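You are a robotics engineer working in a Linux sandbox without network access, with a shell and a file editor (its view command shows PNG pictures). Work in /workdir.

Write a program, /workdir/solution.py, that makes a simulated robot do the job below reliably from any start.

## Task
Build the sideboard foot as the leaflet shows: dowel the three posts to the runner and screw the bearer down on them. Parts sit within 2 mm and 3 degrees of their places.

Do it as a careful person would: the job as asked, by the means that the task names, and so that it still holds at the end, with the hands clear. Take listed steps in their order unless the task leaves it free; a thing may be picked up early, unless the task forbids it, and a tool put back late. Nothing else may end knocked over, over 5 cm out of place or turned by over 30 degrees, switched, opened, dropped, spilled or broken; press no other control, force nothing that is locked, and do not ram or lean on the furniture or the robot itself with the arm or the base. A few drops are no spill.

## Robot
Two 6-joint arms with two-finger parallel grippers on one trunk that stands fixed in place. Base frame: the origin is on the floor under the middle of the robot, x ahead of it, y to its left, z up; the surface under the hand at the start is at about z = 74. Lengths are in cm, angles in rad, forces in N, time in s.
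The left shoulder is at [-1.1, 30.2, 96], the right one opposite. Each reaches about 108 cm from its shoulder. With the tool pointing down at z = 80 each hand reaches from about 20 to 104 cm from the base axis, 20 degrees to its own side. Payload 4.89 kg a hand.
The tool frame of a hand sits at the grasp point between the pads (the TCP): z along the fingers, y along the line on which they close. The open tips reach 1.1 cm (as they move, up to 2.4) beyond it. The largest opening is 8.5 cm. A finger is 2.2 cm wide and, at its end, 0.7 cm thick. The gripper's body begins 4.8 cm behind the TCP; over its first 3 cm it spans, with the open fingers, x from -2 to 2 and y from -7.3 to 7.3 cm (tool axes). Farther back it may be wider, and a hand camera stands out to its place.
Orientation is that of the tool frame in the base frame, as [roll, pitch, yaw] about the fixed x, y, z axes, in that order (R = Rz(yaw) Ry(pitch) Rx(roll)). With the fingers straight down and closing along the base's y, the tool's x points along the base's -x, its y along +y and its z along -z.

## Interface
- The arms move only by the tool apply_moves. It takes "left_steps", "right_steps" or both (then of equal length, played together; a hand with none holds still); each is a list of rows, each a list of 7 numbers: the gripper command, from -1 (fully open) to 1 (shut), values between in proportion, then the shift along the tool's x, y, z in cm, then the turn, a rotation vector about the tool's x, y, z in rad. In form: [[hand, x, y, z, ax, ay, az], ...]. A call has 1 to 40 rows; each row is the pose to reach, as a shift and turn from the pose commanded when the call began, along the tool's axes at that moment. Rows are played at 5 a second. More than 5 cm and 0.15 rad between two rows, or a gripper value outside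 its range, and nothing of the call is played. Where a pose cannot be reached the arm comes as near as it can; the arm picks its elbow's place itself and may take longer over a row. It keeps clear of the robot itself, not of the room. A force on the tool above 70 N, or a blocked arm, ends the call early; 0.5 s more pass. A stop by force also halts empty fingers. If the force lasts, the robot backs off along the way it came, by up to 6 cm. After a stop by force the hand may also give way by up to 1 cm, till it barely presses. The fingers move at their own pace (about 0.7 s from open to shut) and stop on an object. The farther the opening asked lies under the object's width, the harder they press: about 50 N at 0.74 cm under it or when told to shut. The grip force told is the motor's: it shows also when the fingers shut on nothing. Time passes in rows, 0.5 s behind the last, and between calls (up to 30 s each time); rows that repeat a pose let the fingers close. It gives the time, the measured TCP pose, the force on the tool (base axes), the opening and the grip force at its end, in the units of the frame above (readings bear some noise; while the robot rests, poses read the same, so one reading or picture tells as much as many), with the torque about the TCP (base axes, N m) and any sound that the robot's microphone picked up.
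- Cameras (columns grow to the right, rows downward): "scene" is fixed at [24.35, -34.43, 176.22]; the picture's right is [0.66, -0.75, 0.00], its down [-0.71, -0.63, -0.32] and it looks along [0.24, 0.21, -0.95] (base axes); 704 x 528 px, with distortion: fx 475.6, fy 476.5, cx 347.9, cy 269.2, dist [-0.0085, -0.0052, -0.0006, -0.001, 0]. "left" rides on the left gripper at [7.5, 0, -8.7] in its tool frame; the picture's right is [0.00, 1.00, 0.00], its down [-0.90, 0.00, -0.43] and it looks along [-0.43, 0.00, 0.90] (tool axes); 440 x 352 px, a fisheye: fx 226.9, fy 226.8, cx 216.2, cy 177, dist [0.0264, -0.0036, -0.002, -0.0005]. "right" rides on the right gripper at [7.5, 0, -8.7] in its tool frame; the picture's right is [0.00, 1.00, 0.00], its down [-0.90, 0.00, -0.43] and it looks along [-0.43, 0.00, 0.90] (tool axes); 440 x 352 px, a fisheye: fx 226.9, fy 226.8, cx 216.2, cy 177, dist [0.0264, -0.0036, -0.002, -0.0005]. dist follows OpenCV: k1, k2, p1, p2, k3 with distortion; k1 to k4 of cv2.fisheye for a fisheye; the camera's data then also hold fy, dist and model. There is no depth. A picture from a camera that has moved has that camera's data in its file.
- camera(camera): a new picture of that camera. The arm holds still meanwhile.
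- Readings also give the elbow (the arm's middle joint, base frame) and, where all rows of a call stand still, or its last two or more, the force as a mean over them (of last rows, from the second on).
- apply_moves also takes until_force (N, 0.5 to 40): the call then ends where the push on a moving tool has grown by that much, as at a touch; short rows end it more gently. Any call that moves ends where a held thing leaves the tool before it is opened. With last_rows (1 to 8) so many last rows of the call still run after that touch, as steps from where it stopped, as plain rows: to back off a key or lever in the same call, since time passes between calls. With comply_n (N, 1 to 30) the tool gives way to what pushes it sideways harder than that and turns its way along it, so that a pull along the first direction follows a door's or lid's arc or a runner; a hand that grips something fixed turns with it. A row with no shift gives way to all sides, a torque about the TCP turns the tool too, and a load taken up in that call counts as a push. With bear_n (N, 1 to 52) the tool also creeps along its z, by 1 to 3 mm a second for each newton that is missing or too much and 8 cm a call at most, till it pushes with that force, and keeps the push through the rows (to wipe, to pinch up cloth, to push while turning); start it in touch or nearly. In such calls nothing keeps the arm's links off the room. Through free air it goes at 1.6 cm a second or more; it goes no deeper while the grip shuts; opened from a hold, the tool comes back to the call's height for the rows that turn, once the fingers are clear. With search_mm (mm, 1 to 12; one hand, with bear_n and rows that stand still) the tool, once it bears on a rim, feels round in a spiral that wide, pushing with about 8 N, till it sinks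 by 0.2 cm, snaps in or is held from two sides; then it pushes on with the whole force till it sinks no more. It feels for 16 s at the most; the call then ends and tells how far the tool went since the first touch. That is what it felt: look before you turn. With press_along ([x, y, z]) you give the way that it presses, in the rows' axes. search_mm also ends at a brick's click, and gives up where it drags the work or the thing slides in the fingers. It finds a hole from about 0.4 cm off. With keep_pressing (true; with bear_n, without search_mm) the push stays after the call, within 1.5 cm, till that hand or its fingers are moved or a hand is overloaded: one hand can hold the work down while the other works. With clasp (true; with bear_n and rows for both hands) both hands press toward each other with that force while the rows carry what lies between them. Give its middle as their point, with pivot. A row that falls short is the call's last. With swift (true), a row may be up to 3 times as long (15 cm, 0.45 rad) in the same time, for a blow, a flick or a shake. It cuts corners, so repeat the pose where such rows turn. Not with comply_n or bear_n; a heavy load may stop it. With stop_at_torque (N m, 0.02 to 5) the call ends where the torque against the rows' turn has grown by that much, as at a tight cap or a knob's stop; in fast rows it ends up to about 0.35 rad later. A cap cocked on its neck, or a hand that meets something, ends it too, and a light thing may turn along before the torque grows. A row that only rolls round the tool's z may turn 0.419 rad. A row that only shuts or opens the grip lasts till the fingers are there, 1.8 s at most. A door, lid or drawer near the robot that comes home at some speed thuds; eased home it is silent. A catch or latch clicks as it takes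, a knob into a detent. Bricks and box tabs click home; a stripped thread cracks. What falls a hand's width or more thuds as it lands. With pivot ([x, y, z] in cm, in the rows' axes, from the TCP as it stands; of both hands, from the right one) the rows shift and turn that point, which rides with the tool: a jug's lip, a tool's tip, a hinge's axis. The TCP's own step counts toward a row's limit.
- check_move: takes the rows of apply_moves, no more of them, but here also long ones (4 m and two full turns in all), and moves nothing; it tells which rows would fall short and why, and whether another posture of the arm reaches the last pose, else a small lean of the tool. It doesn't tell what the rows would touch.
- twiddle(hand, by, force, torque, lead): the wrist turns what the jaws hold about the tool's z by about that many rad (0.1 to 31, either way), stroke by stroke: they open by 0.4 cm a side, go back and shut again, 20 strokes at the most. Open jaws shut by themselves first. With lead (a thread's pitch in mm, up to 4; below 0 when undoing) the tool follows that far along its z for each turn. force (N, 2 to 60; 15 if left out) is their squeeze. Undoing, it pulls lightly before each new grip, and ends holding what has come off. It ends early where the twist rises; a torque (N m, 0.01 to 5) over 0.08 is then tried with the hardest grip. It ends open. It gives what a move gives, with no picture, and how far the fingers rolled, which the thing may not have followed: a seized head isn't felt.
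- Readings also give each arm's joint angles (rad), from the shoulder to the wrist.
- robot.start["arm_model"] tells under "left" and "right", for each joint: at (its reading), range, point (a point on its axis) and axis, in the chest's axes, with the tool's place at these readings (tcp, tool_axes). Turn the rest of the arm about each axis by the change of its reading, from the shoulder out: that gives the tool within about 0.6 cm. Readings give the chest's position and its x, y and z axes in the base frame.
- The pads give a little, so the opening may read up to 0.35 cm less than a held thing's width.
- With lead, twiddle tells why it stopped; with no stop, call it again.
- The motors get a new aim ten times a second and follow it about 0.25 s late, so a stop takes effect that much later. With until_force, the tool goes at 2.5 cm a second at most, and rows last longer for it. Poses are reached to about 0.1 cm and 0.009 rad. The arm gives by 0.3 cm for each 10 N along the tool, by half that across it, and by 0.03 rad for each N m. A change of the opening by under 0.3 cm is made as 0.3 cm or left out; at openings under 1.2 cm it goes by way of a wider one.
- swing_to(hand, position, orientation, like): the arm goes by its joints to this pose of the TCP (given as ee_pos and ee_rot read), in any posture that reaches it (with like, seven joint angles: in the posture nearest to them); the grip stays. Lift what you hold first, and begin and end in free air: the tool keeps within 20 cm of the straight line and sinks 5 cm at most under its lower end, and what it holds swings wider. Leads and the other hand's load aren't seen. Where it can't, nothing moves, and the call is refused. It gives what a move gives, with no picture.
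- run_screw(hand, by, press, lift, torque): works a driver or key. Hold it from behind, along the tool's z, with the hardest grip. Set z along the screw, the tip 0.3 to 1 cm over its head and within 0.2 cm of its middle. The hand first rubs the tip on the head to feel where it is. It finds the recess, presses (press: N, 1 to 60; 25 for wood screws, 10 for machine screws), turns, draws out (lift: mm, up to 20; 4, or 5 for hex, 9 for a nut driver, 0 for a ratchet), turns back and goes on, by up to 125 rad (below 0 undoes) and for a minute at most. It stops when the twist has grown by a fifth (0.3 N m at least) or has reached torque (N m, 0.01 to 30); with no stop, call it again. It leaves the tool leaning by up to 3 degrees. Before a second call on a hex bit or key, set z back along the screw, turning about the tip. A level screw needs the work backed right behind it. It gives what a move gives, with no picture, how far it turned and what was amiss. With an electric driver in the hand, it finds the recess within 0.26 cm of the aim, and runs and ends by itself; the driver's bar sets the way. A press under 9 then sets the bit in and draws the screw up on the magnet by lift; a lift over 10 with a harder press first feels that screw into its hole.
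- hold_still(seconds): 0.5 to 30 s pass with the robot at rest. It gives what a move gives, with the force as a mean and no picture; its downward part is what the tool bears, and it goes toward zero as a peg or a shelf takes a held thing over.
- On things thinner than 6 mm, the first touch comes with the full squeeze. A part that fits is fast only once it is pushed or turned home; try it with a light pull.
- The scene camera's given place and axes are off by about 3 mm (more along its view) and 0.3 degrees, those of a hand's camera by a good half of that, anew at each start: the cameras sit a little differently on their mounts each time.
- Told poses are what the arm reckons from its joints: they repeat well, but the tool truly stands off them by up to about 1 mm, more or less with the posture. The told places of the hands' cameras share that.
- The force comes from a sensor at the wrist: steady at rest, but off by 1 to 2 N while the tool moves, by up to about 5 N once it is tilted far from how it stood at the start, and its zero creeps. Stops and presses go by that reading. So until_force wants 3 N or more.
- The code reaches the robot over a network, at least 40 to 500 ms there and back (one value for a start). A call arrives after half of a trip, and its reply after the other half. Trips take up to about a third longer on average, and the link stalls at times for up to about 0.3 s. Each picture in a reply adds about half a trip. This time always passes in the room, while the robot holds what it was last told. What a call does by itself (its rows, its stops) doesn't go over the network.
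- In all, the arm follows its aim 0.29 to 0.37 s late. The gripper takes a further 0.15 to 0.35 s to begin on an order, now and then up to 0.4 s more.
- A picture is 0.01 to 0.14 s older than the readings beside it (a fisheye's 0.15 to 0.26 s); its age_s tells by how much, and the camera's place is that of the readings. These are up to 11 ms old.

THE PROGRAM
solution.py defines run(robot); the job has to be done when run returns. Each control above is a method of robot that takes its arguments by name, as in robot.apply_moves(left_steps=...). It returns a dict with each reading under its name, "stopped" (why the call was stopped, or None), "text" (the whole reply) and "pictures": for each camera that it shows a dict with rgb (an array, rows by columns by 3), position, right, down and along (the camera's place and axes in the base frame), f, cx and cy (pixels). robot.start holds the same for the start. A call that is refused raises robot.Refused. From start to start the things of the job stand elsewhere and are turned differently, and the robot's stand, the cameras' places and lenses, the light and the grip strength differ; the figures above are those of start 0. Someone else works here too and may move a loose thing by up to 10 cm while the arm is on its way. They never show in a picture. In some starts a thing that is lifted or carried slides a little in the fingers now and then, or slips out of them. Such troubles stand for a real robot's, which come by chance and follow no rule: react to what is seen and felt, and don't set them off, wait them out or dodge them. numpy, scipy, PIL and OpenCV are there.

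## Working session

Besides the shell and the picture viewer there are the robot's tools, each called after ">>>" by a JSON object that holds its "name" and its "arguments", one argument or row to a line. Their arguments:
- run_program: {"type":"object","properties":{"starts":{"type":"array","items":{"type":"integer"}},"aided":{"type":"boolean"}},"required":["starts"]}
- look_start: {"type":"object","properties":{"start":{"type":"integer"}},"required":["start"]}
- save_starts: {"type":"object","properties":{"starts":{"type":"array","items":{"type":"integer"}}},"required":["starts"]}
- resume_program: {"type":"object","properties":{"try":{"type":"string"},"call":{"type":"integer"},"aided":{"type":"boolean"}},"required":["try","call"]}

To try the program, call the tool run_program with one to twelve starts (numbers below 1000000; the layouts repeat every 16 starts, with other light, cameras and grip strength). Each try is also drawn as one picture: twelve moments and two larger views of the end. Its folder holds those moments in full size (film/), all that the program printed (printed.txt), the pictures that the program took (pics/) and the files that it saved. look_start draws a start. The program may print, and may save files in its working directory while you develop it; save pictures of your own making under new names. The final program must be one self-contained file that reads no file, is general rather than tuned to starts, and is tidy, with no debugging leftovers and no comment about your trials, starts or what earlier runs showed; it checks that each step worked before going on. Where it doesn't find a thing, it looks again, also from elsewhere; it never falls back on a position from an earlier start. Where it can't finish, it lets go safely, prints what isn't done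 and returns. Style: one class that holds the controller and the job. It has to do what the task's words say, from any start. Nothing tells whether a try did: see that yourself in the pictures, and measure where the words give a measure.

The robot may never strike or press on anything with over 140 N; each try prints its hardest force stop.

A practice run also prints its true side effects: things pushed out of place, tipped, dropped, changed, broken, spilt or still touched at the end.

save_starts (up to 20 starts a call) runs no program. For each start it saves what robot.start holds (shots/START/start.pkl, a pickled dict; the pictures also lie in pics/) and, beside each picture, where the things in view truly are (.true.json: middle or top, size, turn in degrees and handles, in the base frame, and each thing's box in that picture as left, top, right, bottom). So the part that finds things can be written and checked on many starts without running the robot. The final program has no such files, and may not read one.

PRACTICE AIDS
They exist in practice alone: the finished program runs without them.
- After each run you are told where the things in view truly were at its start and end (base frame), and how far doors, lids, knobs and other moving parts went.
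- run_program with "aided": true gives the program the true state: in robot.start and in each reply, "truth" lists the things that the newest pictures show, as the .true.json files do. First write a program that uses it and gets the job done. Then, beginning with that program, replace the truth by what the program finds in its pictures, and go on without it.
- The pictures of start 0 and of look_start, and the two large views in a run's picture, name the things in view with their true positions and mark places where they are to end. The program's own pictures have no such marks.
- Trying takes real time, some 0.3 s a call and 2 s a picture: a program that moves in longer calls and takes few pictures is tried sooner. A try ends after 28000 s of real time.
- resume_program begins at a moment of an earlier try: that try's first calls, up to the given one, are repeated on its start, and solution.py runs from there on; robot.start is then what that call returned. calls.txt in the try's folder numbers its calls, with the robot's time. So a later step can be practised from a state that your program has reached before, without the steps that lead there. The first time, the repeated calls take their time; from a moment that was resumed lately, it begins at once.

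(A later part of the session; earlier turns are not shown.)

>>> {"name": "run_program", "arguments": {
  "starts": [198,199,200,201,202,203,204,205,206,207,208,209],
  "aided": true
}}

```text
start 198: the program ran to its end; ended at 1062 s after 473 calls; force stops 2, the hardest at 70 N; side effects: none; picture: runs/060_start198/film.png
truly, at the start (base frame, cm): foot runner middle [49.5, -1.3, 75.3], turned -87.0 degrees; wide post middle [30.9, 25.4, 77.0], turned -166.0 degrees; narrow post middle [41.7, 15.8, 77.0], turned 145.0 degrees; wide post middle [56.5, 22.8, 77.0], turned -152.0 degrees; foot bearer middle [29.8, -4.4, 74.9], turned -84.0 degrees; wooden dowel middle [36.8, -28.1, 77.8], turned -121.0 degrees; wooden dowel middle [35.2, -30.7, 77.8], turned -121.0 degrees; wood screw middle [33.7, -33.3, 76.6], turned -121.0 degrees; wooden dowel middle [32.1, -35.8, 77.8], turned -121.0 degrees; wood screw middle [39.4, -29.7, 76.6], turned -121.0 degrees; wooden dowel middle [37.8, -32.2, 77.8], turned -121.0 degrees; wooden dowel middle [36.3, -34.8, 77.8], turned -121.0 degrees; wood screw middle [34.7, -37.4, 76.6], turned -121.0 degrees; foot leaflet middle [76.5, 5.7, 87.3], turned -89.0 degrees; cross screwdriver middle [62.0, -35.3, 84.1], turned -81.0 degrees; electric cross screwdriver middle [60.5, -27.0, 89.9], turned -81.0 degrees
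truly, at the end (base frame, cm): foot runner middle [49.2, -1.3, 75.3], turned -87.0 degrees; wide post middle [49.8, -13.7, 79.6], turned 50.0 degrees; narrow post middle [49.2, -1.3, 79.6], turned -138.0 degrees; wide post middle [48.6, 11.2, 79.6], turned 101.0 degrees; foot bearer middle [49.2, -1.3, 83.5], turned -87.0 degrees; striped model door middle [47.2, 47.5, 79.5], turned -90.0 degrees; wide back panel middle [50.7, 47.5, 79.5], turned -90.0 degrees; striped model door middle [43.7, 47.5, 79.5], turned -90.0 degrees; narrow back panel middle [54.2, 47.5, 79.5], turned -90.0 degrees; narrow back panel middle [57.7, 47.5, 79.5], turned -90.0 degrees; wide back panel middle [61.2, 47.5, 79.5], turned -90.0 degrees; cross screwdriver middle [61.9, -35.3, 84.1], turned -81.0 degrees; panel holder middle [52.5, 47.5, 75.5], turned -90.0 degrees; electric cross screwdriver middle [60.3, -27.1, 89.9], turned -81.0 degrees; model drawer middle [50.0, 59.8, 75.9], turned -90.0 degrees; way bar (green end pushed in: it drives in; red: o middle [60.0, -27.1, 84.8], slid to 0.5 (shut -0.5, open 0.5)
truly, parts that move: way bar (green end pushed in: it drives in; red: o slides from -5 (shut) to 5 (open) mm: 5 at the start, 5 to 5 on the way, 5 at the end; electric cross screwdriver shaft turns from 0 (shut) to 360 (open) degrees: -0 at the start, -20212 to -0 on the way, -20212 at the end

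start 199: the program ran to its end; ended at 1088 s after 452 calls; force stops 2, the hardest at 70 N; side effects: none; picture: runs/060_start199/film.png
truly, at the start (base frame, cm): foot runner middle [47.6, -8.2, 75.3], turned -75.0 degrees; wide post middle [34.4, 21.4, 77.0], turned -168.0 degrees; narrow post middle [43.9, 14.4, 77.0], turned 174.0 degrees; wide post middle [50.7, 24.5, 77.0], turned 170.0 degrees; foot bearer middle [33.5, -1.7, 74.9], turned -83.0 degrees; wooden dowel middle [32.5, -25.8, 77.8], turned -97.0 degrees; wooden dowel middle [32.2, -28.8, 77.8], turned -97.0 degrees; wood screw middle [31.9, -31.8, 76.6], turned -97.0 degrees; wooden dowel middle [31.5, -34.7, 77.8], turned -97.0 degrees; wood screw middle [35.5, -26.2, 76.6], turned -97.0 degrees; wooden dowel middle [35.2, -29.1, 77.8], turned -97.0 degrees; wooden dowel middle [34.8, -32.1, 77.8], turned -97.0 degrees; wood screw middle [34.5, -35.1, 76.6], turned -97.0 degrees; electric cross screwdriver middle [44.5, -34.6, 89.9], turned -73.0 degrees; cross screwdriver middle [47.1, -42.6, 84.1], turned -73.0 degrees; way bar (green end pushed in: it drives in; red: o middle [44.1, -34.8, 84.8], slid to 0.5 (shut -0.5, open 0.5)
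truly, at the end (base frame, cm): foot runner middle [47.4, -8.2, 75.3], turned -75.0 degrees; wide post middle [44.1, 3.9, 79.6], turned 172.0 degrees; narrow post middle [47.4, -8.2, 79.6], turned 31.0 degrees; wide post middle [50.7, -20.3, 79.6], turned 175.0 degrees; foot bearer middle [47.4, -8.2, 83.5], turned -75.0 degrees; cross screwdriver middle [47.0, -42.7, 84.1], turned -72.0 degrees; electric cross screwdriver middle [44.7, -34.9, 89.9], turned -73.0 degrees; striped model door middle [47.2, 47.5, 79.5], turned -90.0 degrees; wide back panel middle [50.7, 47.5, 79.5], turned -90.0 degrees; striped model door middle [43.7, 47.5, 79.5], turned -90.0 degrees; narrow back panel middle [54.2, 47.5, 79.5], turned -90.0 degrees; narrow back panel middle [57.7, 47.5, 79.5], turned -90.0 degrees; wide back panel middle [61.2, 47.5, 79.5], turned -90.0 degrees; panel holder middle [52.5, 47.5, 75.5], turned -90.0 degrees; way bar (green end pushed in: it drives in; red: o middle [44.2, -35.0, 84.8], slid to 0.5 (shut -0.5, open 0.5); model drawer middle [50.0, 59.8, 75.9], turned -90.0 degrees
truly, parts that move: way bar (green end pushed in: it drives in; red: o slides from -5 (shut) to 5 (open) mm: 5 at the start, 5 to 5 on the way, 5 at the end; electric cross screwdriver shaft turns from 0 (shut) to 360 (open) degrees: -0 at the start, -23274.3 to 0.1 on the way, -23274.3 at the end

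start 200: the program ran to its end; ended at 1360 s after 490 calls; force stops 0; side effects: none; picture: runs/060_start200/film.png
truly, at the start (base frame, cm): foot runner middle [47.9, -4.4, 75.3], turned -89.0 degrees; wide post middle [32.7, 19.2, 77.0], turned -172.0 degrees; narrow post middle [47.1, 21.4, 77.0], turned 156.0 degrees; wide post middle [39.6, 17.6, 77.0], turned 169.0 degrees; foot bearer middle [31.6, -5.7, 74.9], turned -86.0 degrees; wooden dowel middle [37.3, -31.3, 77.8], turned -82.0 degrees; wooden dowel middle [37.7, -34.3, 77.8], turned -82.0 degrees; wood screw middle [38.1, -37.3, 76.6], turned -82.0 degrees; wooden dowel middle [38.5, -40.2, 77.8], turned -82.0 degrees; wood screw middle [40.3, -30.9, 76.6], turned -82.0 degrees; wooden dowel middle [40.7, -33.9, 77.8], turned -82.0 degrees; wooden dowel middle [41.1, -36.8, 77.8], turned -82.0 degrees; wood screw middle [41.5, -39.8, 76.6], turned -82.0 degrees; electric cross screwdriver middle [57.7, -19.9, 89.9], turned -76.0 degrees; way bar (green end pushed in: it drives in; red: o middle [57.3, -20.1, 84.8], slid to 0.5 (shut -0.5, open 0.5); electric cross screwdriver shaft middle [57.8, -19.9, 79.5], turned to -0.0 degrees (shut 0.0, open 360.0)
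truly, at the end (base frame, cm): foot runner middle [47.9, -4.5, 75.3], turned -88.0 degrees; wide post middle [48.3, -17.0, 79.6], turned 3.0 degrees; narrow post middle [47.9, -4.5, 79.6], turned 176.0 degrees; wide post middle [47.6, 8.0, 79.6], turned 22.0 degrees; foot bearer middle [47.9, -4.5, 83.5], turned -89.0 degrees; wood screw middle [47.6, 8.0, 82.2], turned -107.0 degrees; striped model door middle [47.2, 47.5, 79.5], turned -90.0 degrees; wide back panel middle [50.7, 47.5, 79.5], turned -90.0 degrees; striped model door middle [43.7, 47.5, 79.5], turned -90.0 degrees; narrow back panel middle [54.2, 47.5, 79.5], turned -90.0 degrees; narrow back panel middle [57.7, 47.5, 79.5], turned -90.0 degrees; wide back panel middle [61.2, 47.5, 79.5], turned -90.0 degrees; panel holder middle [52.5, 47.5, 75.5], turned -90.0 degrees; cross screwdriver middle [59.9, -28.1, 84.1], turned -75.0 degrees; model drawer middle [50.0, 59.8, 75.9], turned -90.0 degrees; electric cross screwdriver middle [57.7, -19.9, 89.9], turned -75.0 degrees
truly, parts that move: way bar (green end pushed in: it drives in; red: o slides from -5 (shut) to 5 (open) mm: 5 at the start, 5 to 5 on the way, 5 at the end; electric cross screwdriver shaft turns from 0 (shut) to 360 (open) degrees: -0 at the start, -23003.3 to -0 on the way, -23002.9 at the end

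start 201: the program ran to its end; ended at 1033 s after 403 calls; force stops 0; side effects: none; picture: runs/060_start201/film.png
truly, at the start (base frame, cm): foot runner middle [42.9, -5.2, 75.3], turned -90.0 degrees; wide post middle [40.7, 17.4, 77.0], turned 167.0 degrees; narrow post middle [33.6, 18.7, 77.0], turned 146.0 degrees; wide post middle [49.9, 27.1, 77.0], turned 173.0 degrees; foot bearer middle [31.5, -1.7, 74.9], turned -86.0 degrees; wooden dowel middle [35.3, -26.9, 77.8], turned -88.0 degrees; wooden dowel middle [35.4, -29.9, 77.8], turned -88.0 degrees; wood screw middle [35.5, -32.9, 76.6], turned -88.0 degrees; wooden dowel middle [35.5, -35.9, 77.8], turned -88.0 degrees; wood screw middle [38.3, -26.9, 76.6], turned -88.0 degrees; wooden dowel middle [38.4, -29.8, 77.8], turned -88.0 degrees; wooden dowel middle [38.5, -32.8, 77.8], turned -88.0 degrees; wood screw middle [38.6, -35.8, 76.6], turned -88.0 degrees; cross screwdriver middle [59.0, -39.1, 84.1], turned -75.0 degrees; electric cross screwdriver middle [56.8, -31.0, 89.9], turned -75.0 degrees; way bar (green end pushed in: it drives in; red: o middle [56.3, -31.2, 84.8], slid to 0.5 (shut -0.5, open 0.5)
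truly, at the end (base frame, cm): foot runner middle [43.0, -5.1, 75.3], turned -89.0 degrees; wide post middle [42.7, 7.4, 79.6], turned 175.0 degrees; narrow post middle [43.0, -5.1, 79.6], turned 6.0 degrees; wide post middle [43.3, -17.6, 79.6], turned -158.0 degrees; foot bearer middle [42.9, -5.1, 83.5], turned -89.0 degrees; striped model door middle [47.2, 47.5, 79.5], turned -90.0 degrees; wide back panel middle [50.7, 47.5, 79.5], turned -90.0 degrees; striped model door middle [43.7, 47.5, 79.5], turned -90.0 degrees; cross screwdriver middle [59.0, -39.1, 84.1], turned -75.0 degrees; narrow back panel middle [54.2, 47.5, 79.5], turned -90.0 degrees; electric cross screwdriver middle [56.7, -31.3, 89.9], turned -75.0 degrees; narrow back panel middle [57.7, 47.5, 79.5], turned -90.0 degrees; wide back panel middle [61.2, 47.5, 79.5], turned -90.0 degrees; panel holder middle [52.5, 47.5, 75.5], turned -90.0 degrees; way bar (green end pushed in: it drives in; red: o middle [56.3, -31.3, 84.8], slid to 0.5 (shut -0.5, open 0.5); model drawer middle [50.0, 59.8, 75.9], turned -90.0 degrees
truly, parts that move: way bar (green end pushed in: it drives in; red: o slides from -5 (shut) to 5 (open) mm: 5 at the start, 5 to 5 on the way, 5 at the end; electric cross screwdriver shaft turns from 0 (shut) to 360 (open) degrees: -0 at the start, -26041.8 to -0 on the way, -26041.8 at the end

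start 202: the program ran to its end; ended at 1316 s after 601 calls; force stops 0; side effects: none; picture: runs/060_start202/film.png
truly, at the start (base frame, cm): foot runner middle [47.8, -1.4, 75.3], turned -91.0 degrees; wide post middle [36.8, 26.7, 77.0], turned 151.0 degrees; narrow post middle [50.4, 25.3, 77.0], turned 122.0 degrees; wide post middle [59.4, 12.4, 77.0], turned 148.0 degrees; foot bearer middle [33.4, 0.6, 74.9], turned -114.0 degrees; wooden dowel middle [37.2, -20.9, 77.8], turned -91.0 degrees; wooden dowel middle [37.2, -23.9, 77.8], turned -91.0 degrees; wood screw middle [37.2, -27.0, 76.6], turned -91.0 degrees; wooden dowel middle [37.1, -29.9, 77.8], turned -91.0 degrees; wood screw middle [40.2, -21.0, 76.6], turned -91.0 degrees; wooden dowel middle [40.2, -24.0, 77.8], turned -91.0 degrees; wooden dowel middle [40.2, -27.0, 77.8], turned -91.0 degrees; wood screw middle [40.2, -30.0, 76.6], turned -91.0 degrees; cross screwdriver middle [62.6, -35.7, 84.1], turned -95.0 degrees; electric cross screwdriver middle [63.2, -27.4, 89.9], turned -95.0 degrees; way bar (green end pushed in: it drives in; red: o middle [62.8, -27.3, 84.8], slid to 0.5 (shut -0.5, open 0.5)
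truly, at the end (base frame, cm): foot runner middle [47.6, -1.3, 75.3], turned -91.0 degrees; wide post middle [47.4, -13.8, 79.6], turned 13.0 degrees; narrow post middle [47.6, -1.3, 79.6], turned 171.0 degrees; wide post middle [47.8, 11.2, 79.6], turned 86.0 degrees; foot bearer middle [47.6, -1.3, 83.5], turned -91.0 degrees; striped model door middle [47.2, 47.5, 79.5], turned -90.0 degrees; wide back panel middle [50.7, 47.5, 79.5], turned -90.0 degrees; striped model door middle [43.7, 47.5, 79.5], turned -90.0 degrees; narrow back panel middle [54.2, 47.5, 79.5], turned -90.0 degrees; narrow back panel middle [57.7, 47.5, 79.5], turned -90.0 degrees; wide back panel middle [61.2, 47.5, 79.5], turned -90.0 degrees; cross screwdriver middle [62.5, -35.7, 84.1], turned -95.0 degrees; panel holder middle [52.5, 47.5, 75.5], turned -90.0 degrees; electric cross screwdriver middle [63.1, -27.1, 89.9], turned -95.0 degrees; model drawer middle [50.0, 59.8, 75.9], turned -90.0 degrees; way bar (green end pushed in: it drives in; red: o middle [62.7, -27.2, 84.8], slid to 0.5 (shut -0.5, open 0.5)
truly, parts that move: way bar (green end pushed in: it drives in; red: o slides from -5 (shut) to 5 (open) mm: 5 at the start, 5 to 5 on the way, 5 at the end; electric cross screwdriver shaft turns from 0 (shut) to 360 (open) degrees: -0 at the start, -21970.9 to -0 on the way, -21970.7 at the end

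start 203: the program ran to its end; ended at 1465 s after 520 calls; force stops 0; side effects: none; picture: runs/060_start203/film.png
truly, at the start (base frame, cm): foot runner middle [43.6, -7.1, 75.3], turned -89.0 degrees; wide post middle [28.9, 25.5, 77.0], turned -156.0 degrees; narrow post middle [47.4, 24.4, 77.0], turned 137.0 degrees; wide post middle [54.8, 14.4, 77.0], turned 164.0 degrees; foot bearer middle [27.5, -6.0, 74.9], turned -90.0 degrees; wooden dowel middle [30.9, -33.4, 77.8], turned -63.0 degrees; wooden dowel middle [32.3, -36.1, 77.8], turned -63.0 degrees; wood screw middle [33.7, -38.8, 76.6], turned -63.0 degrees; wooden dowel middle [34.9, -41.5, 77.8], turned -63.0 degrees; wood screw middle [33.7, -32.1, 76.6], turned -63.0 degrees; wooden dowel middle [34.9, -34.8, 77.8], turned -63.0 degrees; wooden dowel middle [36.3, -37.4, 77.8], turned -63.0 degrees; wood screw middle [37.7, -40.1, 76.6], turned -63.0 degrees; cross screwdriver middle [57.7, -38.6, 84.1], turned -90.0 degrees; electric cross screwdriver middle [57.6, -30.2, 89.9], turned -90.0 degrees; way bar (green end pushed in: it drives in; red: o middle [57.1, -30.2, 84.8], slid to 0.5 (shut -0.5, open 0.5)
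truly, at the end (base frame, cm): foot runner middle [43.1, -7.0, 75.3], turned -86.0 degrees; wide post middle [44.0, -19.4, 79.6], turned -71.0 degrees; narrow post middle [43.1, -7.0, 79.6], turned -129.0 degrees; wide post middle [42.3, 5.5, 79.6], turned -170.0 degrees; foot bearer middle [42.5, -7.0, 83.5], turned -84.0 degrees; striped model door middle [47.2, 47.5, 79.5], turned -90.0 degrees; wide back panel middle [50.7, 47.5, 79.5], turned -90.0 degrees; striped model door middle [43.7, 47.5, 79.5], turned -90.0 degrees; cross screwdriver middle [57.6, -38.6, 84.1], turned -90.0 degrees; narrow back panel middle [54.2, 47.5, 79.5], turned -90.0 degrees; narrow back panel middle [57.7, 47.5, 79.5], turned -90.0 degrees; electric cross screwdriver middle [57.3, -30.1, 89.9], turned -89.0 degrees; wide back panel middle [61.2, 47.5, 79.5], turned -90.0 degrees; panel holder middle [52.5, 47.5, 75.5], turned -90.0 degrees; way bar (green end pushed in: it drives in; red: o middle [57.0, -30.1, 84.8], slid to 0.5 (shut -0.5, open 0.5); model drawer middle [50.0, 59.8, 75.9], turned -90.0 degrees
truly, parts that move: way bar (green end pushed in: it drives in; red: o slides from -5 (shut) to 5 (open) mm: 5 at the start, 5 to 5 on the way, 5 at the end; electric cross screwdriver shaft turns from 0 (shut) to 360 (open) degrees: -0 at the start, -27473.3 to -0 on the way, -27473.3 at the end

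start 204: the program ran to its end; ended at 976 s after 410 calls; force stops 0; side effects: none; picture: runs/060_start204/film.png
truly, at the start (base frame, cm): foot runner middle [56.1, -17.6, 75.3], turned -100.0 degrees; wide post middle [46.5, 15.3, 77.0], turned -177.0 degrees; narrow post middle [54.4, 18.5, 77.0], turned 138.0 degrees; wide post middle [62.3, 11.7, 77.0], turned 175.0 degrees; foot bearer middle [41.4, -10.1, 74.9], turned -74.0 degrees; wooden dowel middle [44.9, -43.2, 77.8], turned -122.0 degrees; wooden dowel middle [43.3, -45.8, 77.8], turned -122.0 degrees; wood screw middle [41.7, -48.4, 76.6], turned -122.0 degrees; wooden dowel middle [40.1, -50.9, 77.8], turned -122.0 degrees; wood screw middle [47.4, -44.8, 76.6], turned -122.0 degrees; wooden dowel middle [45.8, -47.3, 77.8], turned -122.0 degrees; wooden dowel middle [44.2, -49.9, 77.8], turned -122.0 degrees; wood screw middle [42.7, -52.5, 76.6], turned -122.0 degrees; screw stand middle [43.8, -47.8, 75.9], turned -122.0 degrees; foot leaflet middle [82.4, -1.3, 87.3], turned -87.0 degrees; cross screwdriver middle [70.5, -46.7, 84.1], turned -85.0 degrees
truly, at the end (base frame, cm): foot runner middle [56.0, -17.6, 75.3], turned -99.0 degrees; wide post middle [54.1, -30.0, 79.6], turned -131.0 degrees; narrow post middle [56.0, -17.6, 79.6], turned -8.0 degrees; wide post middle [57.9, -5.3, 79.6], turned 146.0 degrees; foot bearer middle [56.0, -17.6, 83.5], turned -99.0 degrees; striped model door middle [53.7, 37.5, 79.5], turned -90.0 degrees; striped model door middle [57.2, 37.5, 79.5], turned -90.0 degrees; electric cross screwdriver middle [69.6, -38.1, 89.9], turned -84.0 degrees; wide back panel middle [60.7, 37.5, 79.5], turned -90.0 degrees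; cross screwdriver middle [70.5, -46.7, 84.1], turned -84.0 degrees; narrow back panel middle [64.2, 37.5, 79.5], turned -90.0 degrees; way bar (green end pushed in: it drives in; red: o middle [69.1, -38.2, 84.8], slid to 0.5 (shut -0.5, open 0.5); narrow back panel middle [67.7, 37.5, 79.5], turned -90.0 degrees; model drawer middle [60.0, 49.8, 75.9], turned -90.0 degrees; panel holder middle [62.5, 37.5, 75.5], turned -90.0 degrees; bottom board middle [47.0, 55.5, 74.6], turned 90.0 degrees
truly, parts that move: way bar (green end pushed in: it drives in; red: o slides from -5 (shut) to 5 (open) mm: 5 at the start, 5 to 5 on the way, 5 at the end; electric cross screwdriver shaft turns from 0 (shut) to 360 (open) degrees: -0 at the start, -17441.3 to -0 on the way, -17441.3 at the end

start 205: the program ran to its end; ended at 1025 s after 476 calls; force stops 0; side effects: none; picture: runs/060_start205/film.png
truly, at the start (base frame, cm): foot runner middle [54.6, -14.4, 75.3], turned -72.0 degrees; wide post middle [40.3, 16.0, 77.0], turned 179.0 degrees; narrow post middle [47.9, 14.4, 77.0], turned 131.0 degrees; wide post middle [70.2, 13.4, 77.0], turned 154.0 degrees; foot bearer middle [38.9, -9.7, 74.9], turned -80.0 degrees; wooden dowel middle [32.7, -36.3, 77.8], turned -94.0 degrees; wooden dowel middle [32.5, -39.3, 77.8], turned -94.0 degrees; wood screw middle [32.3, -42.3, 76.6], turned -94.0 degrees; wooden dowel middle [32.0, -45.2, 77.8], turned -94.0 degrees; wood screw middle [35.7, -36.5, 76.6], turned -94.0 degrees; wooden dowel middle [35.4, -39.4, 77.8], turned -94.0 degrees; wooden dowel middle [35.2, -42.4, 77.8], turned -94.0 degrees; wood screw middle [35.1, -45.4, 76.6], turned -94.0 degrees; electric cross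 screwdriver middle [55.7, -42.8, 89.9], turned -65.0 degrees; cross screwdriver middle [59.3, -50.4, 84.1], turned -65.0 degrees; way bar (green end pushed in: it drives in; red: o middle [55.3, -43.0, 84.8], slid to 0.5 (shut -0.5, open 0.5)
truly, at the end (base frame, cm): foot runner middle [54.7, -14.4, 75.3], turned -72.0 degrees; wide post middle [50.9, -2.5, 79.6], turned -158.0 degrees; narrow post middle [54.7, -14.4, 79.6], turned -177.0 degrees; wide post middle [58.5, -26.3, 79.6], turned 11.0 degrees; foot bearer middle [54.7, -14.4, 83.5], turned -72.0 degrees; wood screw middle [50.8, -2.5, 82.2], turned -114.0 degrees; electric cross screwdriver middle [55.9, -42.9, 89.9], turned -64.0 degrees; cross screwdriver middle [59.4, -50.5, 84.1], turned -65.0 degrees; way bar (green end pushed in: it drives in; red: o middle [55.4, -43.1, 84.8], slid to 0.5 (shut -0.5, open 0.5); striped model door middle [48.7, 37.5, 79.5], turned -90.0 degrees; striped model door middle [52.2, 37.5, 79.5], turned -90.0 degrees; wide back panel middle [55.7, 37.5, 79.5], turned -90.0 degrees; narrow back panel middle [59.2, 37.5, 79.5], turned -90.0 degrees; narrow back panel middle [62.7, 37.5, 79.5], turned -90.0 degrees; electric cross screwdriver shaft middle [55.8, -42.8, 79.5], turned to -16794.5 degrees (shut 0.0, open 360.0); panel holder middle [57.5, 37.5, 75.5], turned -90.0 degrees
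truly, parts that move: way bar (green end pushed in: it drives in; red: o slides from -5 (shut) to 5 (open) mm: 5 at the start, 5 to 5 on the way, 5 at the end; electric cross screwdriver shaft turns from 0 (shut) to 360 (open) degrees: -0 at the start, -16794.5 to 0.3 on the way, -16794.5 at the end

start 206: the program ran to its end; ended at 1247 s after 491 calls; force stops 1, the hardest at 70 N; side effects: none; picture: runs/060_start206/film.png
truly, at the start (base frame, cm): foot runner middle [44.9, -7.3, 75.3], turned -87.0 degrees; wide post middle [33.3, 26.1, 77.0], turned 147.0 degrees; narrow post middle [42.2, 17.1, 77.0], turned 136.0 degrees; wide post middle [57.2, 16.0, 77.0], turned 142.0 degrees; foot bearer middle [35.0, -11.4, 74.9], turned -93.0 degrees; wooden dowel middle [28.8, -34.3, 77.8], turned -67.0 degrees; wooden dowel middle [30.0, -37.1, 77.8], turned -67.0 degrees; wood screw middle [31.2, -39.8, 76.6], turned -67.0 degrees; wooden dowel middle [32.4, -42.6, 77.8], turned -67.0 degrees; wood screw middle [31.6, -33.1, 76.6], turned -67.0 degrees; wooden dowel middle [32.7, -35.9, 77.8], turned -67.0 degrees; wooden dowel middle [33.9, -38.6, 77.8], turned -67.0 degrees; wood screw middle [35.2, -41.4, 76.6], turned -67.0 degrees; cross screwdriver middle [55.8, -43.0, 84.1], turned -104.0 degrees; electric cross screwdriver middle [57.7, -34.9, 89.9], turned -104.0 degrees; way bar (green end pushed in: it drives in; red: o middle [57.3, -34.8, 84.8], slid to 0.5 (shut -0.5, open 0.5)
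truly, at the end (base frame, cm): foot runner middle [44.9, -7.3, 75.3], turned -86.0 degrees; wide post middle [45.7, -19.7, 79.6], turned 4.0 degrees; narrow post middle [44.9, -7.3, 79.6], turned 179.0 degrees; wide post middle [44.1, 5.2, 79.6], turned 12.0 degrees; foot bearer middle [44.9, -7.3, 83.5], turned -87.0 degrees; wood screw middle [45.7, -19.7, 82.2], turned -159.0 degrees; wood screw middle [44.9, -7.3, 82.2], turned 62.0 degrees; cross screwdriver middle [55.8, -43.0, 84.1], turned -104.0 degrees; electric cross screwdriver middle [57.9, -34.6, 89.9], turned -104.0 degrees; striped model door middle [47.2, 47.5, 79.5], turned -90.0 degrees; wide back panel middle [50.7, 47.5, 79.5], turned -90.0 degrees; striped model door middle [43.7, 47.5, 79.5], turned -90.0 degrees; narrow back panel middle [54.2, 47.5, 79.5], turned -90.0 degrees; narrow back panel middle [57.7, 47.5, 79.5], turned -90.0 degrees; wide back panel middle [61.2, 47.5, 79.5], turned -90.0 degrees; way bar (green end pushed in: it drives in; red: o middle [57.4, -34.6, 84.8], slid to 0.5 (shut -0.5, open 0.5)
truly, parts that move: way bar (green end pushed in: it drives in; red: o slides from -5 (shut) to 5 (open) mm: 5 at the start, 5 to 5 on the way, 5 at the end; electric cross screwdriver shaft turns from 0 (shut) to 360 (open) degrees: -0 at the start, -22217.4 to -0 on the way, -22217.4 at the end

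start 207: the program ran to its end; ended at 871 s after 386 calls; force stops 0; side effects: none; picture: runs/060_start207/film.png
truly, at the start (base frame, cm): foot runner middle [50.9, -6.4, 75.3], turned -92.0 degrees; wide post middle [36.6, 23.7, 77.0], turned -170.0 degrees; narrow post middle [53.4, 26.3, 77.0], turned 168.0 degrees; wide post middle [59.9, 17.5, 77.0], turned 153.0 degrees; foot bearer middle [32.3, -4.8, 74.9], turned -108.0 degrees; wooden dowel middle [32.3, -27.3, 77.8], turned -74.0 degrees; wooden dowel middle [33.1, -30.2, 77.8], turned -74.0 degrees; wood screw middle [34.0, -33.1, 76.6], turned -74.0 degrees; wooden dowel middle [34.8, -35.9, 77.8], turned -74.0 degrees; wood screw middle [35.2, -26.4, 76.6], turned -74.0 degrees; wooden dowel middle [36.0, -29.3, 77.8], turned -74.0 degrees; wooden dowel middle [36.9, -32.2, 77.8], turned -74.0 degrees; wood screw middle [37.7, -35.1, 76.6], turned -74.0 degrees; cross screwdriver middle [55.8, -43.3, 84.1], turned -80.0 degrees; electric cross screwdriver middle [54.2, -35.1, 89.9], turned -80.0 degrees; foot leaflet middle [74.1, 7.9, 87.3], turned -89.0 degrees
truly, at the end (base frame, cm): foot runner middle [50.7, -6.5, 75.3], turned -92.0 degrees; wide post middle [50.2, -19.0, 79.6], turned 143.0 degrees; narrow post middle [50.7, -6.5, 79.6], turned 2.0 degrees; wide post middle [51.2, 6.0, 79.6], turned 137.0 degrees; foot bearer middle [50.7, -6.5, 83.5], turned -92.0 degrees; cross screwdriver middle [55.8, -43.3, 84.1], turned -80.0 degrees; electric cross screwdriver middle [54.6, -35.2, 89.9], turned -80.0 degrees; striped model door middle [47.2, 47.5, 79.5], turned -90.0 degrees; wide back panel middle [50.7, 47.5, 79.5], turned -90.0 degrees; striped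 model door middle [43.7, 47.5, 79.5], turned -90.0 degrees; narrow back panel middle [54.2, 47.5, 79.5], turned -90.0 degrees; narrow back panel middle [57.7, 47.5, 79.5], turned -90.0 degrees; wide back panel middle [61.2, 47.5, 79.5], turned -90.0 degrees; way bar (green end pushed in: it drives in; red: o middle [54.0, -35.2, 84.9], slid to 0.5 (shut -0.5, open 0.5); panel holder middle [52.5, 47.5, 75.5], turned -90.0 degrees; electric cross screwdriver shaft middle [54.3, -35.1, 79.5], turned to -14743.5 degrees (shut 0.0, open 360.0)
truly, parts that move: way bar (green end pushed in: it drives in; red: o slides from -5 (shut) to 5 (open) mm: 5 at the start, 5 to 5 on the way, 5 at the end; electric cross screwdriver shaft turns from 0 (shut) to 360 (open) degrees: -0 at the start, -14743.5 to -0 on the way, -14743.5 at the end

start 208: the program ran to its end; ended at 958 s after 416 calls; force stops 0; side effects: none; picture: runs/060_start208/film.png
truly, at the start (base frame, cm): foot runner middle [54.1, -9.4, 75.3], turned -82.0 degrees; wide post middle [39.3, 14.7, 77.0], turned -159.0 degrees; narrow post middle [60.5, 13.6, 77.0], turned 122.0 degrees; wide post middle [70.4, 13.9, 77.0], turned -167.0 degrees; foot bearer middle [40.1, -17.4, 74.9], turned -81.0 degrees; wooden dowel middle [45.6, -37.5, 77.8], turned -99.0 degrees; wooden dowel middle [45.2, -40.4, 77.8], turned -99.0 degrees; wood screw middle [44.7, -43.4, 76.6], turned -99.0 degrees; wooden dowel middle [44.1, -46.3, 77.8], turned -99.0 degrees; wood screw middle [48.6, -38.0, 76.6], turned -99.0 degrees; wooden dowel middle [48.1, -40.9, 77.8], turned -99.0 degrees; wooden dowel middle [47.6, -43.9, 77.8], turned -99.0 degrees; wood screw middle [47.2, -46.8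, 76.6], turned -99.0 degrees; cross screwdriver middle [66.6, -34.5, 84.1], turned -115.0 degrees; electric cross screwdriver middle [70.0, -26.8, 89.9], turned -115.0 degrees; screw stand middle [46.4, -42.1, 75.9], turned -99.0 degrees
truly, at the end (base frame, cm): foot runner middle [54.0, -9.4, 75.3], turned -82.0 degrees; wide post middle [52.2, 3.0, 79.6], turned -176.0 degrees; narrow post middle [54.0, -9.4, 79.6], turned 19.0 degrees; wide post middle [55.8, -21.8, 79.6], turned -22.0 degrees; foot bearer middle [54.0, -9.4, 83.5], turned -82.0 degrees; striped model door middle [53.7, 42.5, 79.5], turned -90.0 degrees; striped model door middle [57.2, 42.5, 79.5], turned -90.0 degrees; wide back panel middle [60.7, 42.5, 79.5], turned -90.0 degrees; narrow back panel middle [64.2, 42.5, 79.5], turned -90.0 degrees; cross screwdriver middle [66.5, -34.4, 84.1], turned -115.0 degrees; narrow back panel middle [67.7, 42.5, 79.5], turned -90.0 degrees; panel holder middle [62.5, 42.5, 75.5], turned -90.0 degrees; wide back panel middle [71.2, 42.5, 79.5], turned -90.0 degrees; model drawer middle [60.0, 54.8, 75.9], turned -90.0 degrees; screw stand middle [46.4, -42.1, 75.9], turned -100.0 degrees; electric cross screwdriver middle [70.2, -27.0, 89.9], turned -115.0 degrees
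truly, parts that move: way bar (green end pushed in: it drives in; red: o slides from -5 (shut) to 5 (open) mm: 5 at the start, 5 to 5 on the way, 5 at the end; electric cross screwdriver shaft turns from 0 (shut) to 360 (open) degrees: -0 at the start, -14610.4 to -0 on the way, -14610.4 at the end

start 209: the program ran to its end; ended at 1021 s after 432 calls; force stops 0; side effects: none; picture: runs/060_start209/film.png
truly, at the start (base frame, cm): foot runner middle [52.6, -7.9, 75.3], turned -74.0 degrees; wide post middle [51.7, 26.5, 77.0], turned 177.0 degrees; narrow post middle [38.1, 18.8, 77.0], turned 166.0 degrees; wide post middle [59.7, 20.8, 77.0], turned -172.0 degrees; foot bearer middle [39.7, -5.2, 74.9], turned -93.0 degrees; wooden dowel middle [34.3, -30.1, 77.8], turned -97.0 degrees; wooden dowel middle [33.9, -33.1, 77.8], turned -97.0 degrees; wood screw middle [33.6, -36.1, 76.6], turned -97.0 degrees; wooden dowel middle [33.2, -39.0, 77.8], turned -97.0 degrees; wood screw middle [37.3, -30.5, 76.6], turned -97.0 degrees; wooden dowel middle [36.9, -33.4, 77.8], turned -97.0 degrees; wooden dowel middle [36.5, -36.4, 77.8], turned -97.0 degrees; wood screw middle [36.2, -39.4, 76.6], turned -97.0 degrees; cross screwdriver middle [53.3, -44.2, 84.1], turned -127.0 degrees; electric cross screwdriver middle [58.3, -37.5, 89.9], turned -127.0 degrees; foot leaflet middle [83.6, -6.6, 87.3], turned -94.0 degrees
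truly, at the end (base frame, cm): foot runner middle [52.3, -8.2, 75.3], turned -74.0 degrees; wide post middle [55.8, -20.2, 79.6], turned 20.0 degrees; narrow post middle [52.3, -8.2, 79.6], turned 101.0 degrees; wide post middle [48.9, 3.8, 79.6], turned 141.0 degrees; foot bearer middle [52.3, -8.2, 83.5], turned -74.0 degrees; electric cross screwdriver middle [58.4, -37.9, 89.9], turned -127.0 degrees; cross screwdriver middle [53.3, -44.2, 84.1], turned -127.0 degrees; striped model door middle [48.7, 42.5, 79.5], turned -90.0 degrees; striped model door middle [52.2, 42.5, 79.5], turned -90.0 degrees; wide back panel middle [55.7, 42.5, 79.5], turned -90.0 degrees; narrow back panel middle [59.2, 42.5, 79.5], turned -90.0 degrees; way bar (green end pushed in: it drives in; red: o middle [58.0, -37.5, 84.9], slid to 0.5 (shut -0.5, open 0.5); narrow back panel middle [62.7, 42.5, 79.5], turned -90.0 degrees; panel holder middle [57.5, 42.5, 75.5], turned -90.0 degrees; wide back panel middle [66.2, 42.5, 79.5], turned -90.0 degrees; model drawer middle [55.0, 54.8, 75.9], turned -90.0 degrees
truly, parts that move: way bar (green end pushed in: it drives in; red: o slides from -5 (shut) to 5 (open) mm: 5 at the start, 5 to 5 on the way, 5 at the end; electric cross screwdriver shaft turns from 0 (shut) to 360 (open) degrees: -0 at the start, -15928.1 to 0.1 on the way, -15928.1 at the end
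```

```bash
cd /workdir; cp dev/final_056.py solution.py; for d in runs/060*; do echo "== $d"; grep -E "START|BSET|BPRE|BERR|INJECT|STEP (1[0-3])|run_driver<drive|Stopped|built|slipped|HOLE|CRASH" $d/log.txt | sed -E 's/run_driver<drive_screw[^ ]* /DRIVE /; s/rot \[[^]]*\] F \[[^]]*\] w [0-9.]+ g [0-9]+//' | awk '/^BSET/{a=$0;next} /^BPRE/{b=$0;next} /^BERR/{print substr(a,1,42) " | " substr(b,6,28) " | " $0; a="";b="";next} /^HOLE/{next} {print}' | cut -c1-200; done
```

```text
== runs/060_start198
START 198 (0.2, 0)
BSET along -0.04 L -0.01 R -0.02 calls 0 | along -0.04 L -0.01 R -0.02  | BERR along -0.03 L -0.10 R -0.03 -> 0.109
BSET along +0.01 L -0.00 R -0.06 calls 4 | along +0.01 L -0.00 R -0.06  | BERR along +0.03 L -0.05 R -0.02 -> 0.061
BSET along +0.01 L +0.01 R -0.07 calls 7 | along +0.01 L +0.01 R -0.07  | BERR along +0.02 L -0.13 R -0.10 -> 0.135
BSET along +0.06 L +0.06 R +0.02 calls 4 | along +0.06 L +0.06 R +0.02  | BERR along +0.06 L -0.06 R +0.02 -> 0.085
BSET along +0.02 L +0.05 R -0.05 calls 2 | along +0.04 L +0.05 R -0.06  | BERR along +0.03 L +0.07 R -0.02 -> 0.075
BSET along -0.03 L -0.02 R +0.04 calls 4 | along -0.02 L -0.01 R +0.06  | BERR along -0.05 L -0.04 R +0.09 -> 0.106
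BSET along +0.00 L -0.01 R +0.06 calls 3 | along +0.02 L -0.01 R +0.06  | BERR along +0.03 L -0.05 R +0.13 -> 0.129
BSET along -0.03 L -0.00 R +0.02 calls 0 | along -0.02 L -0.01 R +0.01  | BERR along +0.01 L -0.07 R +0.07 -> 0.076
INJECTED 0.2 0
 |  | BERR along +0.01 L +0.13 R +0.07 -> 0.133
STEP 10 drive the right screw
#389 t724 r DRIVE [ 49.57 -14.13 103.21]  the twist has grown
STEP 11 drive the left screw
#408 t854 r DRIVE [ 48.62  10.95 105.93]  the bit has found no recess
#417 t911 r DRIVE [ 48.44  10.92 103.23]  the twist has grown
STEP 12 drive the middle screw
#446 t1019 r DRIVE [ 48.82  -1.28 103.24]  the twist has grown
STEP 13 put the driver back
The foot is built.
== runs/060_start199
START 199 (-0.2, 0)
BSET along -0.01 L +0.04 R -0.05 calls 2 | along -0.01 L +0.03 R -0.06  | BERR along +0.02 L +0.09 R -0.00 -> 0.096
BSET along +0.05 L +0.05 R -0.04 calls 4 | along +0.05 L +0.05 R -0.04  | BERR along +0.05 L -0.04 R +0.03 -> 0.064
BSET along -0.00 L -0.05 R +0.03 calls 2 | along -0.00 L -0.05 R +0.03  | BERR along -0.03 L -0.00 R +0.08 -> 0.085
BSET along -0.02 L +0.05 R +0.04 calls 3 | along -0.05 L +0.08 R +0.07  | BERR along -0.03 L +0.00 R +0.09 -> 0.098
BSET along +0.04 L -0.01 R +0.05 calls 4 | along +0.04 L -0.01 R +0.05  | BERR along +0.07 L +0.01 R +0.09 -> 0.116
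BSET along +0.02 L +0.02 R +0.04 calls 0 | along +0.03 L +0.02 R +0.03  | BERR along -0.00 L -0.04 R +0.06 -> 0.064
INJECTED -0.2 0
 |  | BERR along -0.00 L -0.24 R +0.06 -> 0.240
STEP 10 drive the right screw
#352 t678 r DRIVE [ 50.59 -20.33 103.23]  the twist has grown
STEP 11 drive the left screw
#371 t803 r DRIVE [ 43.85   3.63 105.94]  the bit has found no recess
#380 t861 r DRIVE [ 43.78   4.05 105.76]  it turns freely and follows no thread
#397 t922 r DRIVE [ 47.61  -8.25 103.3 ]  the twist has grown
#420 t1034 r DRIVE [ 43.81   3.51 103.21]  the twist has grown
STEP 12 drive the middle screw
STEP 13 put the driver back
The foot is built.
== runs/060_start200
START 200 (0.27, 0)
BSET along +0.02 L -0.02 R +0.05 calls 3 | along -0.08 L -0.07 R -0.01  | BERR along -0.08 L -0.14 R -0.12 -> 0.157
BSET along -0.01 L -0.01 R +0.08 calls 7 | along -0.12 L -0.04 R +0.05  | BERR along -0.08 L +0.01 R +0.04 -> 0.088
BSET along +0.02 L -0.02 R -0.01 calls 1 | along -0.05 L -0.02 R -0.01  | BERR along -0.02 L -0.02 R -0.00 -> 0.030
BSET along +0.01 L -0.04 R -0.04 calls 3 | along -0.06 L -0.07 R -0.09  | BERR along -0.09 L -0.13 R -0.16 -> 0.186
BSET along +0.06 L -0.08 R -0.02 calls 8 | along +0.06 L -0.10 R +0.00  | BERR along +0.11 L -0.12 R +0.03 -> 0.163
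BSET along +0.00 L +0.01 R -0.05 calls 7 | along -0.04 L +0.01 R -0.06  | BERR along -0.01 L -0.04 R -0.09 -> 0.095
BSET along +0.00 L +0.01 R -0.01 calls 0 | along +0.01 L +0.01 R -0.01  | BERR along +0.04 L +0.01 R -0.03 -> 0.048
INJECTED 0.27 0
 |  | BERR along +0.04 L +0.28 R -0.03 -> 0.286
STEP 10 drive the right screw
#396 t888 r DRIVE [ 48.02 -16.96 103.27]  the twist has grown
STEP 11 drive the left screw
#415 t1038 r DRIVE [ 47.58   7.84 105.98]  the bit has found no recess
#424 t1121 r DRIVE [ 47.58   7.81 105.99]  the bit has found no recess
#452 t1240 r DRIVE [ 47.7   -4.43 103.28]  the twist has grown
#466 t1308 r DRIVE [ 47.23   7.91 103.59]  the twist has grown
STEP 12 drive the middle screw
STEP 13 put the driver back
The foot is built.
== runs/060_start201
START 201 (-0.27, 0)
BSET along -0.02 L -0.00 R +0.03 calls 3 | along -0.02 L -0.00 R +0.03  | BERR along -0.02 L -0.05 R +0.02 -> 0.056
BSET along +0.04 L -0.03 R +0.01 calls 1 | along +0.05 L -0.03 R +0.01  | BERR along +0.04 L -0.06 R -0.01 -> 0.070
INJECTED -0.27 0
 |  | BERR along +0.04 L -0.33 R -0.01 -> 0.328
STEP 10 drive the right screw
#303 t578 r DRIVE [ 42.91 -17.75 103.24]  the twist has grown
STEP 11 drive the left screw
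#322 t720 r DRIVE [ 42.13   7.24 105.93]  the bit has found no recess
#331 t815 r DRIVE [ 41.9    7.25 105.94]  the bit has found no recess
#363 t934 r DRIVE [ 42.51  -5.16 103.81]  the twist has grown
#376 t989 r DRIVE [ 42.2    7.57 104.04]  the twist has grown
STEP 12 drive the middle screw
STEP 13 put the driver back
The foot is built.
== runs/060_start202
START 202 (0.16, 0)
BSET along +0.01 L -0.01 R -0.05 calls 5 | along +0.04 L -0.05 R -0.10  | BERR along -0.02 L -0.18 R -0.18 -> 0.186
BSET along +0.06 L -0.01 R -0.03 calls 4 | along +0.07 L -0.02 R -0.04  | BERR along +0.07 L -0.05 R -0.02 -> 0.081
BSET along +0.01 L -0.01 R -0.04 calls 1 | along +0.05 L -0.07 R -0.10  | BERR along +0.03 L -0.09 R -0.06 -> 0.094
BSET along -0.01 L +0.02 R +0.05 calls 1 | along +0.05 L -0.05 R +0.02  | BERR along +0.05 L -0.05 R +0.01 -> 0.068
BSET along +0.02 L +0.03 R +0.05 calls 1 | along +0.12 L -0.00 R +0.01  | BERR along +0.06 L -0.05 R -0.00 -> 0.081
BSET along -0.02 L +0.00 R +0.04 calls 1 | along -0.02 L +0.00 R +0.04  | BERR along +0.01 L -0.10 R -0.03 -> 0.105
BSET along -0.01 L -0.01 R +0.05 calls 7 | along +0.03 L -0.10 R -0.03  | BERR along +0.04 L -0.12 R -0.05 -> 0.124
BSET along +0.03 L +0.03 R +0.05 calls 3 | along +0.07 L -0.03 R -0.01  | BERR along +0.08 L -0.10 R -0.04 -> 0.128
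BSET along +0.03 L +0.01 R +0.02 calls 1 | along +0.08 L -0.04 R -0.03  | BERR along +0.05 L -0.08 R -0.05 -> 0.094
BSET along +0.01 L -0.07 R +0.02 calls 5 | along +0.06 L -0.12 R -0.03  | BERR along +0.08 L -0.13 R -0.09 -> 0.151
BSET along -0.00 L -0.01 R +0.07 calls 7 | along +0.04 L -0.10 R -0.01  | BERR along +0.04 L -0.09 R +0.01 -> 0.099
BSET along -0.01 L -0.03 R +0.06 calls 3 | along +0.04 L -0.11 R -0.02  | BERR along +0.08 L -0.11 R +0.01 -> 0.134
BSET along +0.02 L -0.03 R +0.06 calls 3 | along +0.07 L -0.10 R -0.02  | BERR along +0.11 L -0.12 R -0.00 -> 0.167
BSET along -0.00 L -0.05 R +0.04 calls 2 | along +0.02 L -0.10 R -0.02  | BERR along +0.03 L -0.20 R -0.07 -> 0.203
BSET along +0.04 L -0.00 R -0.04 calls 0 | along +0.04 L -0.00 R -0.04  | BERR along +0.04 L -0.03 R -0.04 -> 0.058
INJECTED 0.16 0
 |  | BERR along +0.04 L +0.13 R -0.04 -> 0.135
STEP 10 drive the right screw
#500 t897 r DRIVE [ 47.66 -13.71 103.23]  the twist has grown
STEP 11 drive the left screw
#521 t1024 r DRIVE [ 47.59  11.06 105.98]  the bit has found no recess
#534 t1113 r DRIVE [ 47.48  11.06 106.  ]  the bit has found no recess
#564 t1228 r DRIVE [ 47.16  -1.7  103.33]  the twist has grown
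#577 t1277 r DRIVE [ 47.61  10.84 103.27]  the twist has grown
STEP 12 drive the middle screw
STEP 13 put the driver back
The foot is built.
== runs/060_start203
START 203 (-0.22, 0)
BSET along -0.03 L -0.02 R -0.04 calls 0 | along -0.03 L -0.02 R -0.04  | BERR along -0.00 L -0.08 R +0.00 -> 0.084
BSET along -0.02 L -0.00 R +0.06 calls 7 | along -0.01 L -0.02 R +0.04  | BERR along -0.03 L -0.02 R +0.02 -> 0.037
BSET along +0.03 L +0.01 R -0.04 calls 0 | along +0.05 L +0.00 R -0.05  | BERR along +0.04 L +0.01 R -0.13 -> 0.134
BSET along -0.05 L +0.02 R -0.04 calls 2 | along -0.03 L +0.02 R -0.04  | BERR along -0.02 L +0.08 R -0.05 -> 0.080
BSET along -0.02 L +0.01 R -0.02 calls 0 | along +0.01 L -0.06 R -0.09  | BERR along +0.02 L -0.06 R -0.14 -> 0.138
BSET along -0.07 L +0.06 R +0.00 calls 6 | along -0.05 L +0.05 R -0.01  | BERR along -0.05 L +0.07 R -0.02 -> 0.084
BSET along -0.03 L -0.01 R +0.01 calls 1 | along -0.02 L -0.01 R +0.01  | BERR along -0.02 L +0.06 R -0.00 -> 0.067
INJECTED -0.22 0
 |  | BERR along -0.02 L -0.16 R -0.00 -> 0.156
STEP 10 drive the right screw
#366 t713 r DRIVE [ 43.74 -19.54 103.31]  the twist has grown
STEP 11 drive the left screw
#413 t900 r DRIVE [ 40.42   5.25 106.36]  the bit has found no recess
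#425 t989 r DRIVE [ 40.51   5.31 106.82]  the bit has found no recess
#448 t1098 r DRIVE [ 42.34  -7.11 106.8 ]  the bit has found no recess
#457 t1181 r DRIVE [ 41.81  -7.19 106.88]  the bit has found no recess
#466 t1238 r DRIVE [ 42.17  -6.89 106.77]  it turns freely and follows no thread
#479 t1323 r DRIVE [ 42.2   -7.21 106.84]  the bit has found no recess
#488 t1406 r DRIVE [ 42.07  -7.1  107.34]  the bit has found no recess
Stopped: the screw does not go home. Not done: drive the left screw; drive the middle screw; put the driver back; check the foot.
== runs/060_start204
START 204 (0, 0.2)
BSET along +0.01 L -0.06 R +0.01 calls 4 | along +0.01 L -0.06 R +0.01  | BERR along +0.04 L -0.13 R -0.04 -> 0.139
BSET along -0.02 L -0.06 R +0.04 calls 7 | along -0.01 L -0.06 R +0.04  | BERR along -0.03 L -0.04 R +0.02 -> 0.051
BSET along -0.04 L -0.03 R +0.02 calls 5 | along +0.04 L -0.06 R -0.01  | BERR along +0.06 L -0.12 R -0.10 -> 0.138
BSET along +0.00 L +0.05 R -0.00 calls 1 | along +0.01 L +0.05 R +0.00  | BERR along +0.05 L -0.03 R +0.02 -> 0.057
INJECTED 0 0.2
 |  | BERR along +0.05 L -0.03 R +0.22 -> 0.228
STEP 10 drive the right screw
#330 t695 r DRIVE [ 54.07 -29.99 103.15]  the twist has grown
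STEP 11 drive the left screw
#354 t804 r DRIVE [ 57.96  -5.11 103.31]  the twist has grown
STEP 12 drive the middle screw
#382 t928 r DRIVE [ 56.01 -17.58 103.25]  the twist has grown
STEP 13 put the driver back
The foot is built.
== runs/060_start205
START 205 (0, -0.27)
BSET along +0.05 L -0.06 R +0.02 calls 4 | along +0.06 L -0.11 R -0.03  | BERR along +0.07 L -0.09 R -0.02 -> 0.111
BSET along -0.01 L -0.06 R -0.01 calls 4 | along -0.01 L -0.06 R -0.00  | BERR along -0.01 L -0.07 R +0.02 -> 0.075
BSET along +0.00 L -0.06 R +0.04 calls 4 | along +0.04 L -0.14 R -0.03  | BERR along +0.04 L -0.10 R +0.01 -> 0.110
BSET along -0.02 L -0.04 R +0.06 calls 3 | along +0.02 L -0.11 R -0.00  | BERR along +0.04 L -0.07 R +0.06 -> 0.084
BSET along -0.04 L +0.03 R +0.09 calls 5 | along -0.04 L +0.03 R +0.09  | BERR along -0.05 L -0.01 R +0.09 -> 0.102
BSET along +0.04 L +0.04 R -0.03 calls 2 | along +0.04 L +0.04 R -0.03  | BERR along +0.03 L +0.03 R -0.03 -> 0.043
BSET along +0.01 L -0.02 R -0.02 calls 0 | along +0.01 L -0.02 R -0.02  | BERR along +0.04 L +0.03 R +0.05 -> 0.064
INJECTED 0 -0.27
 |  | BERR along +0.04 L +0.03 R -0.22 -> 0.223
STEP 10 drive the right screw
#402 t780 r DRIVE [ 58.04 -26.38 103.24]  the twist has grown
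STEP 11 drive the left screw
#421 t870 r DRIVE [ 50.59  -2.67 103.23]  the twist has grown
STEP 12 drive the middle screw
#448 t976 r DRIVE [ 54.76 -14.43 103.34]  the twist has grown
STEP 13 put the driver back
The foot is built.
== runs/060_start206
START 206 (0.23, 0)
The wide post has slipped out of the fingers.
BSET along -0.04 L -0.01 R -0.01 calls 4 | along -0.04 L -0.00 R -0.03  | BERR along -0.00 L +0.06 R +0.03 -> 0.064
BSET along +0.05 L +0.01 R +0.01 calls 1 | along +0.05 L +0.01 R +0.01  | BERR along +0.06 L +0.06 R +0.04 -> 0.089
BSET along -0.06 L +0.08 R +0.01 calls 8 | along -0.06 L +0.07 R +0.00  | BERR along -0.07 L +0.06 R +0.01 -> 0.091
BSET along -0.02 L -0.00 R +0.00 calls 0 | along -0.02 L -0.02 R +0.03  | BERR along +0.04 L +0.00 R -0.02 -> 0.043
INJECTED 0.23 0
 |  | BERR along +0.04 L +0.23 R -0.02 -> 0.234
STEP 10 drive the right screw
#378 t774 r DRIVE [ 45.6  -19.65 103.33]  the twist has grown
STEP 11 drive the left screw
#398 t921 r DRIVE [ 44.1    5.08 106.32]  the bit has found no recess
#408 t1005 r DRIVE [ 44.04   5.09 106.36]  the bit has found no recess
#437 t1127 r DRIVE [ 44.97  -7.46 104.18]  the twist has grown
#450 t1178 r DRIVE [ 43.7    5.5  104.09]  the twist has grown
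STEP 12 drive the middle screw
STEP 13 put the driver back
The foot is built.
== runs/060_start207
START 207 None
BSET along -0.00 L +0.03 R +0.03 calls 0 | along -0.01 L +0.03 R +0.03  | BERR along -0.09 L -0.03 R -0.02 -> 0.090
BSET along +0.03 L +0.04 R -0.01 calls 6 | along +0.02 L -0.02 R -0.07  | BERR along -0.02 L -0.08 R -0.07 -> 0.087
BSET along +0.03 L -0.04 R +0.04 calls 1 | along +0.02 L -0.04 R +0.04  | BERR along -0.04 L -0.03 R +0.01 -> 0.049
STEP 10 drive the right screw
#309 t625 r DRIVE [ 50.22 -19.01 103.84]  the twist has grown
STEP 11 drive the left screw
#328 t718 r DRIVE [ 50.92   5.84 103.77]  the twist has grown
STEP 12 drive the middle screw
#358 t824 r DRIVE [ 50.8   -6.99 103.83]  the twist has grown
STEP 13 put the driver back
The foot is built.
== runs/060_start208
START 208 None
BSET along +0.04 L -0.07 R -0.01 calls 5 | along +0.04 L -0.06 R -0.00  | BERR along +0.07 L -0.03 R +0.01 -> 0.075
BSET along -0.01 L -0.01 R -0.05 calls 2 | along +0.00 L -0.02 R -0.06  | BERR along -0.00 L -0.04 R -0.01 -> 0.039
STEP 10 drive the right screw
#311 t641 r DRIVE [ 55.64 -21.85 103.17]  the twist has grown
STEP 11 drive the left screw
#331 t736 r DRIVE [ 52.29   2.88 103.27]  the twist has grown
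STEP 12 drive the middle screw
#359 t859 r DRIVE [ 53.99  -9.38 103.24]  the twist has grown
STEP 13 put the driver back
The foot is built.
== runs/060_start209
START 209 None
BSET along -0.03 L -0.01 R +0.06 calls 3 | along -0.03 L -0.01 R +0.06  | BERR along -0.07 L -0.12 R -0.00 -> 0.143
BSET along -0.07 L -0.05 R +0.02 calls 6 | along -0.06 L -0.05 R +0.03  | BERR along -0.09 L -0.11 R -0.02 -> 0.146
BSET along -0.02 L +0.07 R +0.02 calls 6 | along -0.00 L +0.10 R +0.04  | BERR along +0.00 L +0.09 R +0.05 -> 0.095
BSET along -0.02 L -0.03 R -0.03 calls 0 | along -0.01 L -0.03 R -0.04  | BERR along +0.03 L -0.03 R -0.01 -> 0.038
STEP 10 drive the right screw
#333 t696 r DRIVE [ 55.5  -20.21 103.81]  the twist has grown
STEP 11 drive the left screw
#354 t807 r DRIVE [ 48.96   3.94 104.3 ]  the twist has grown
STEP 12 drive the middle screw
#405 t974 r DRIVE [ 52.59  -8.18 103.29]  the twist has grown
STEP 13 put the driver back
The foot is built.
```

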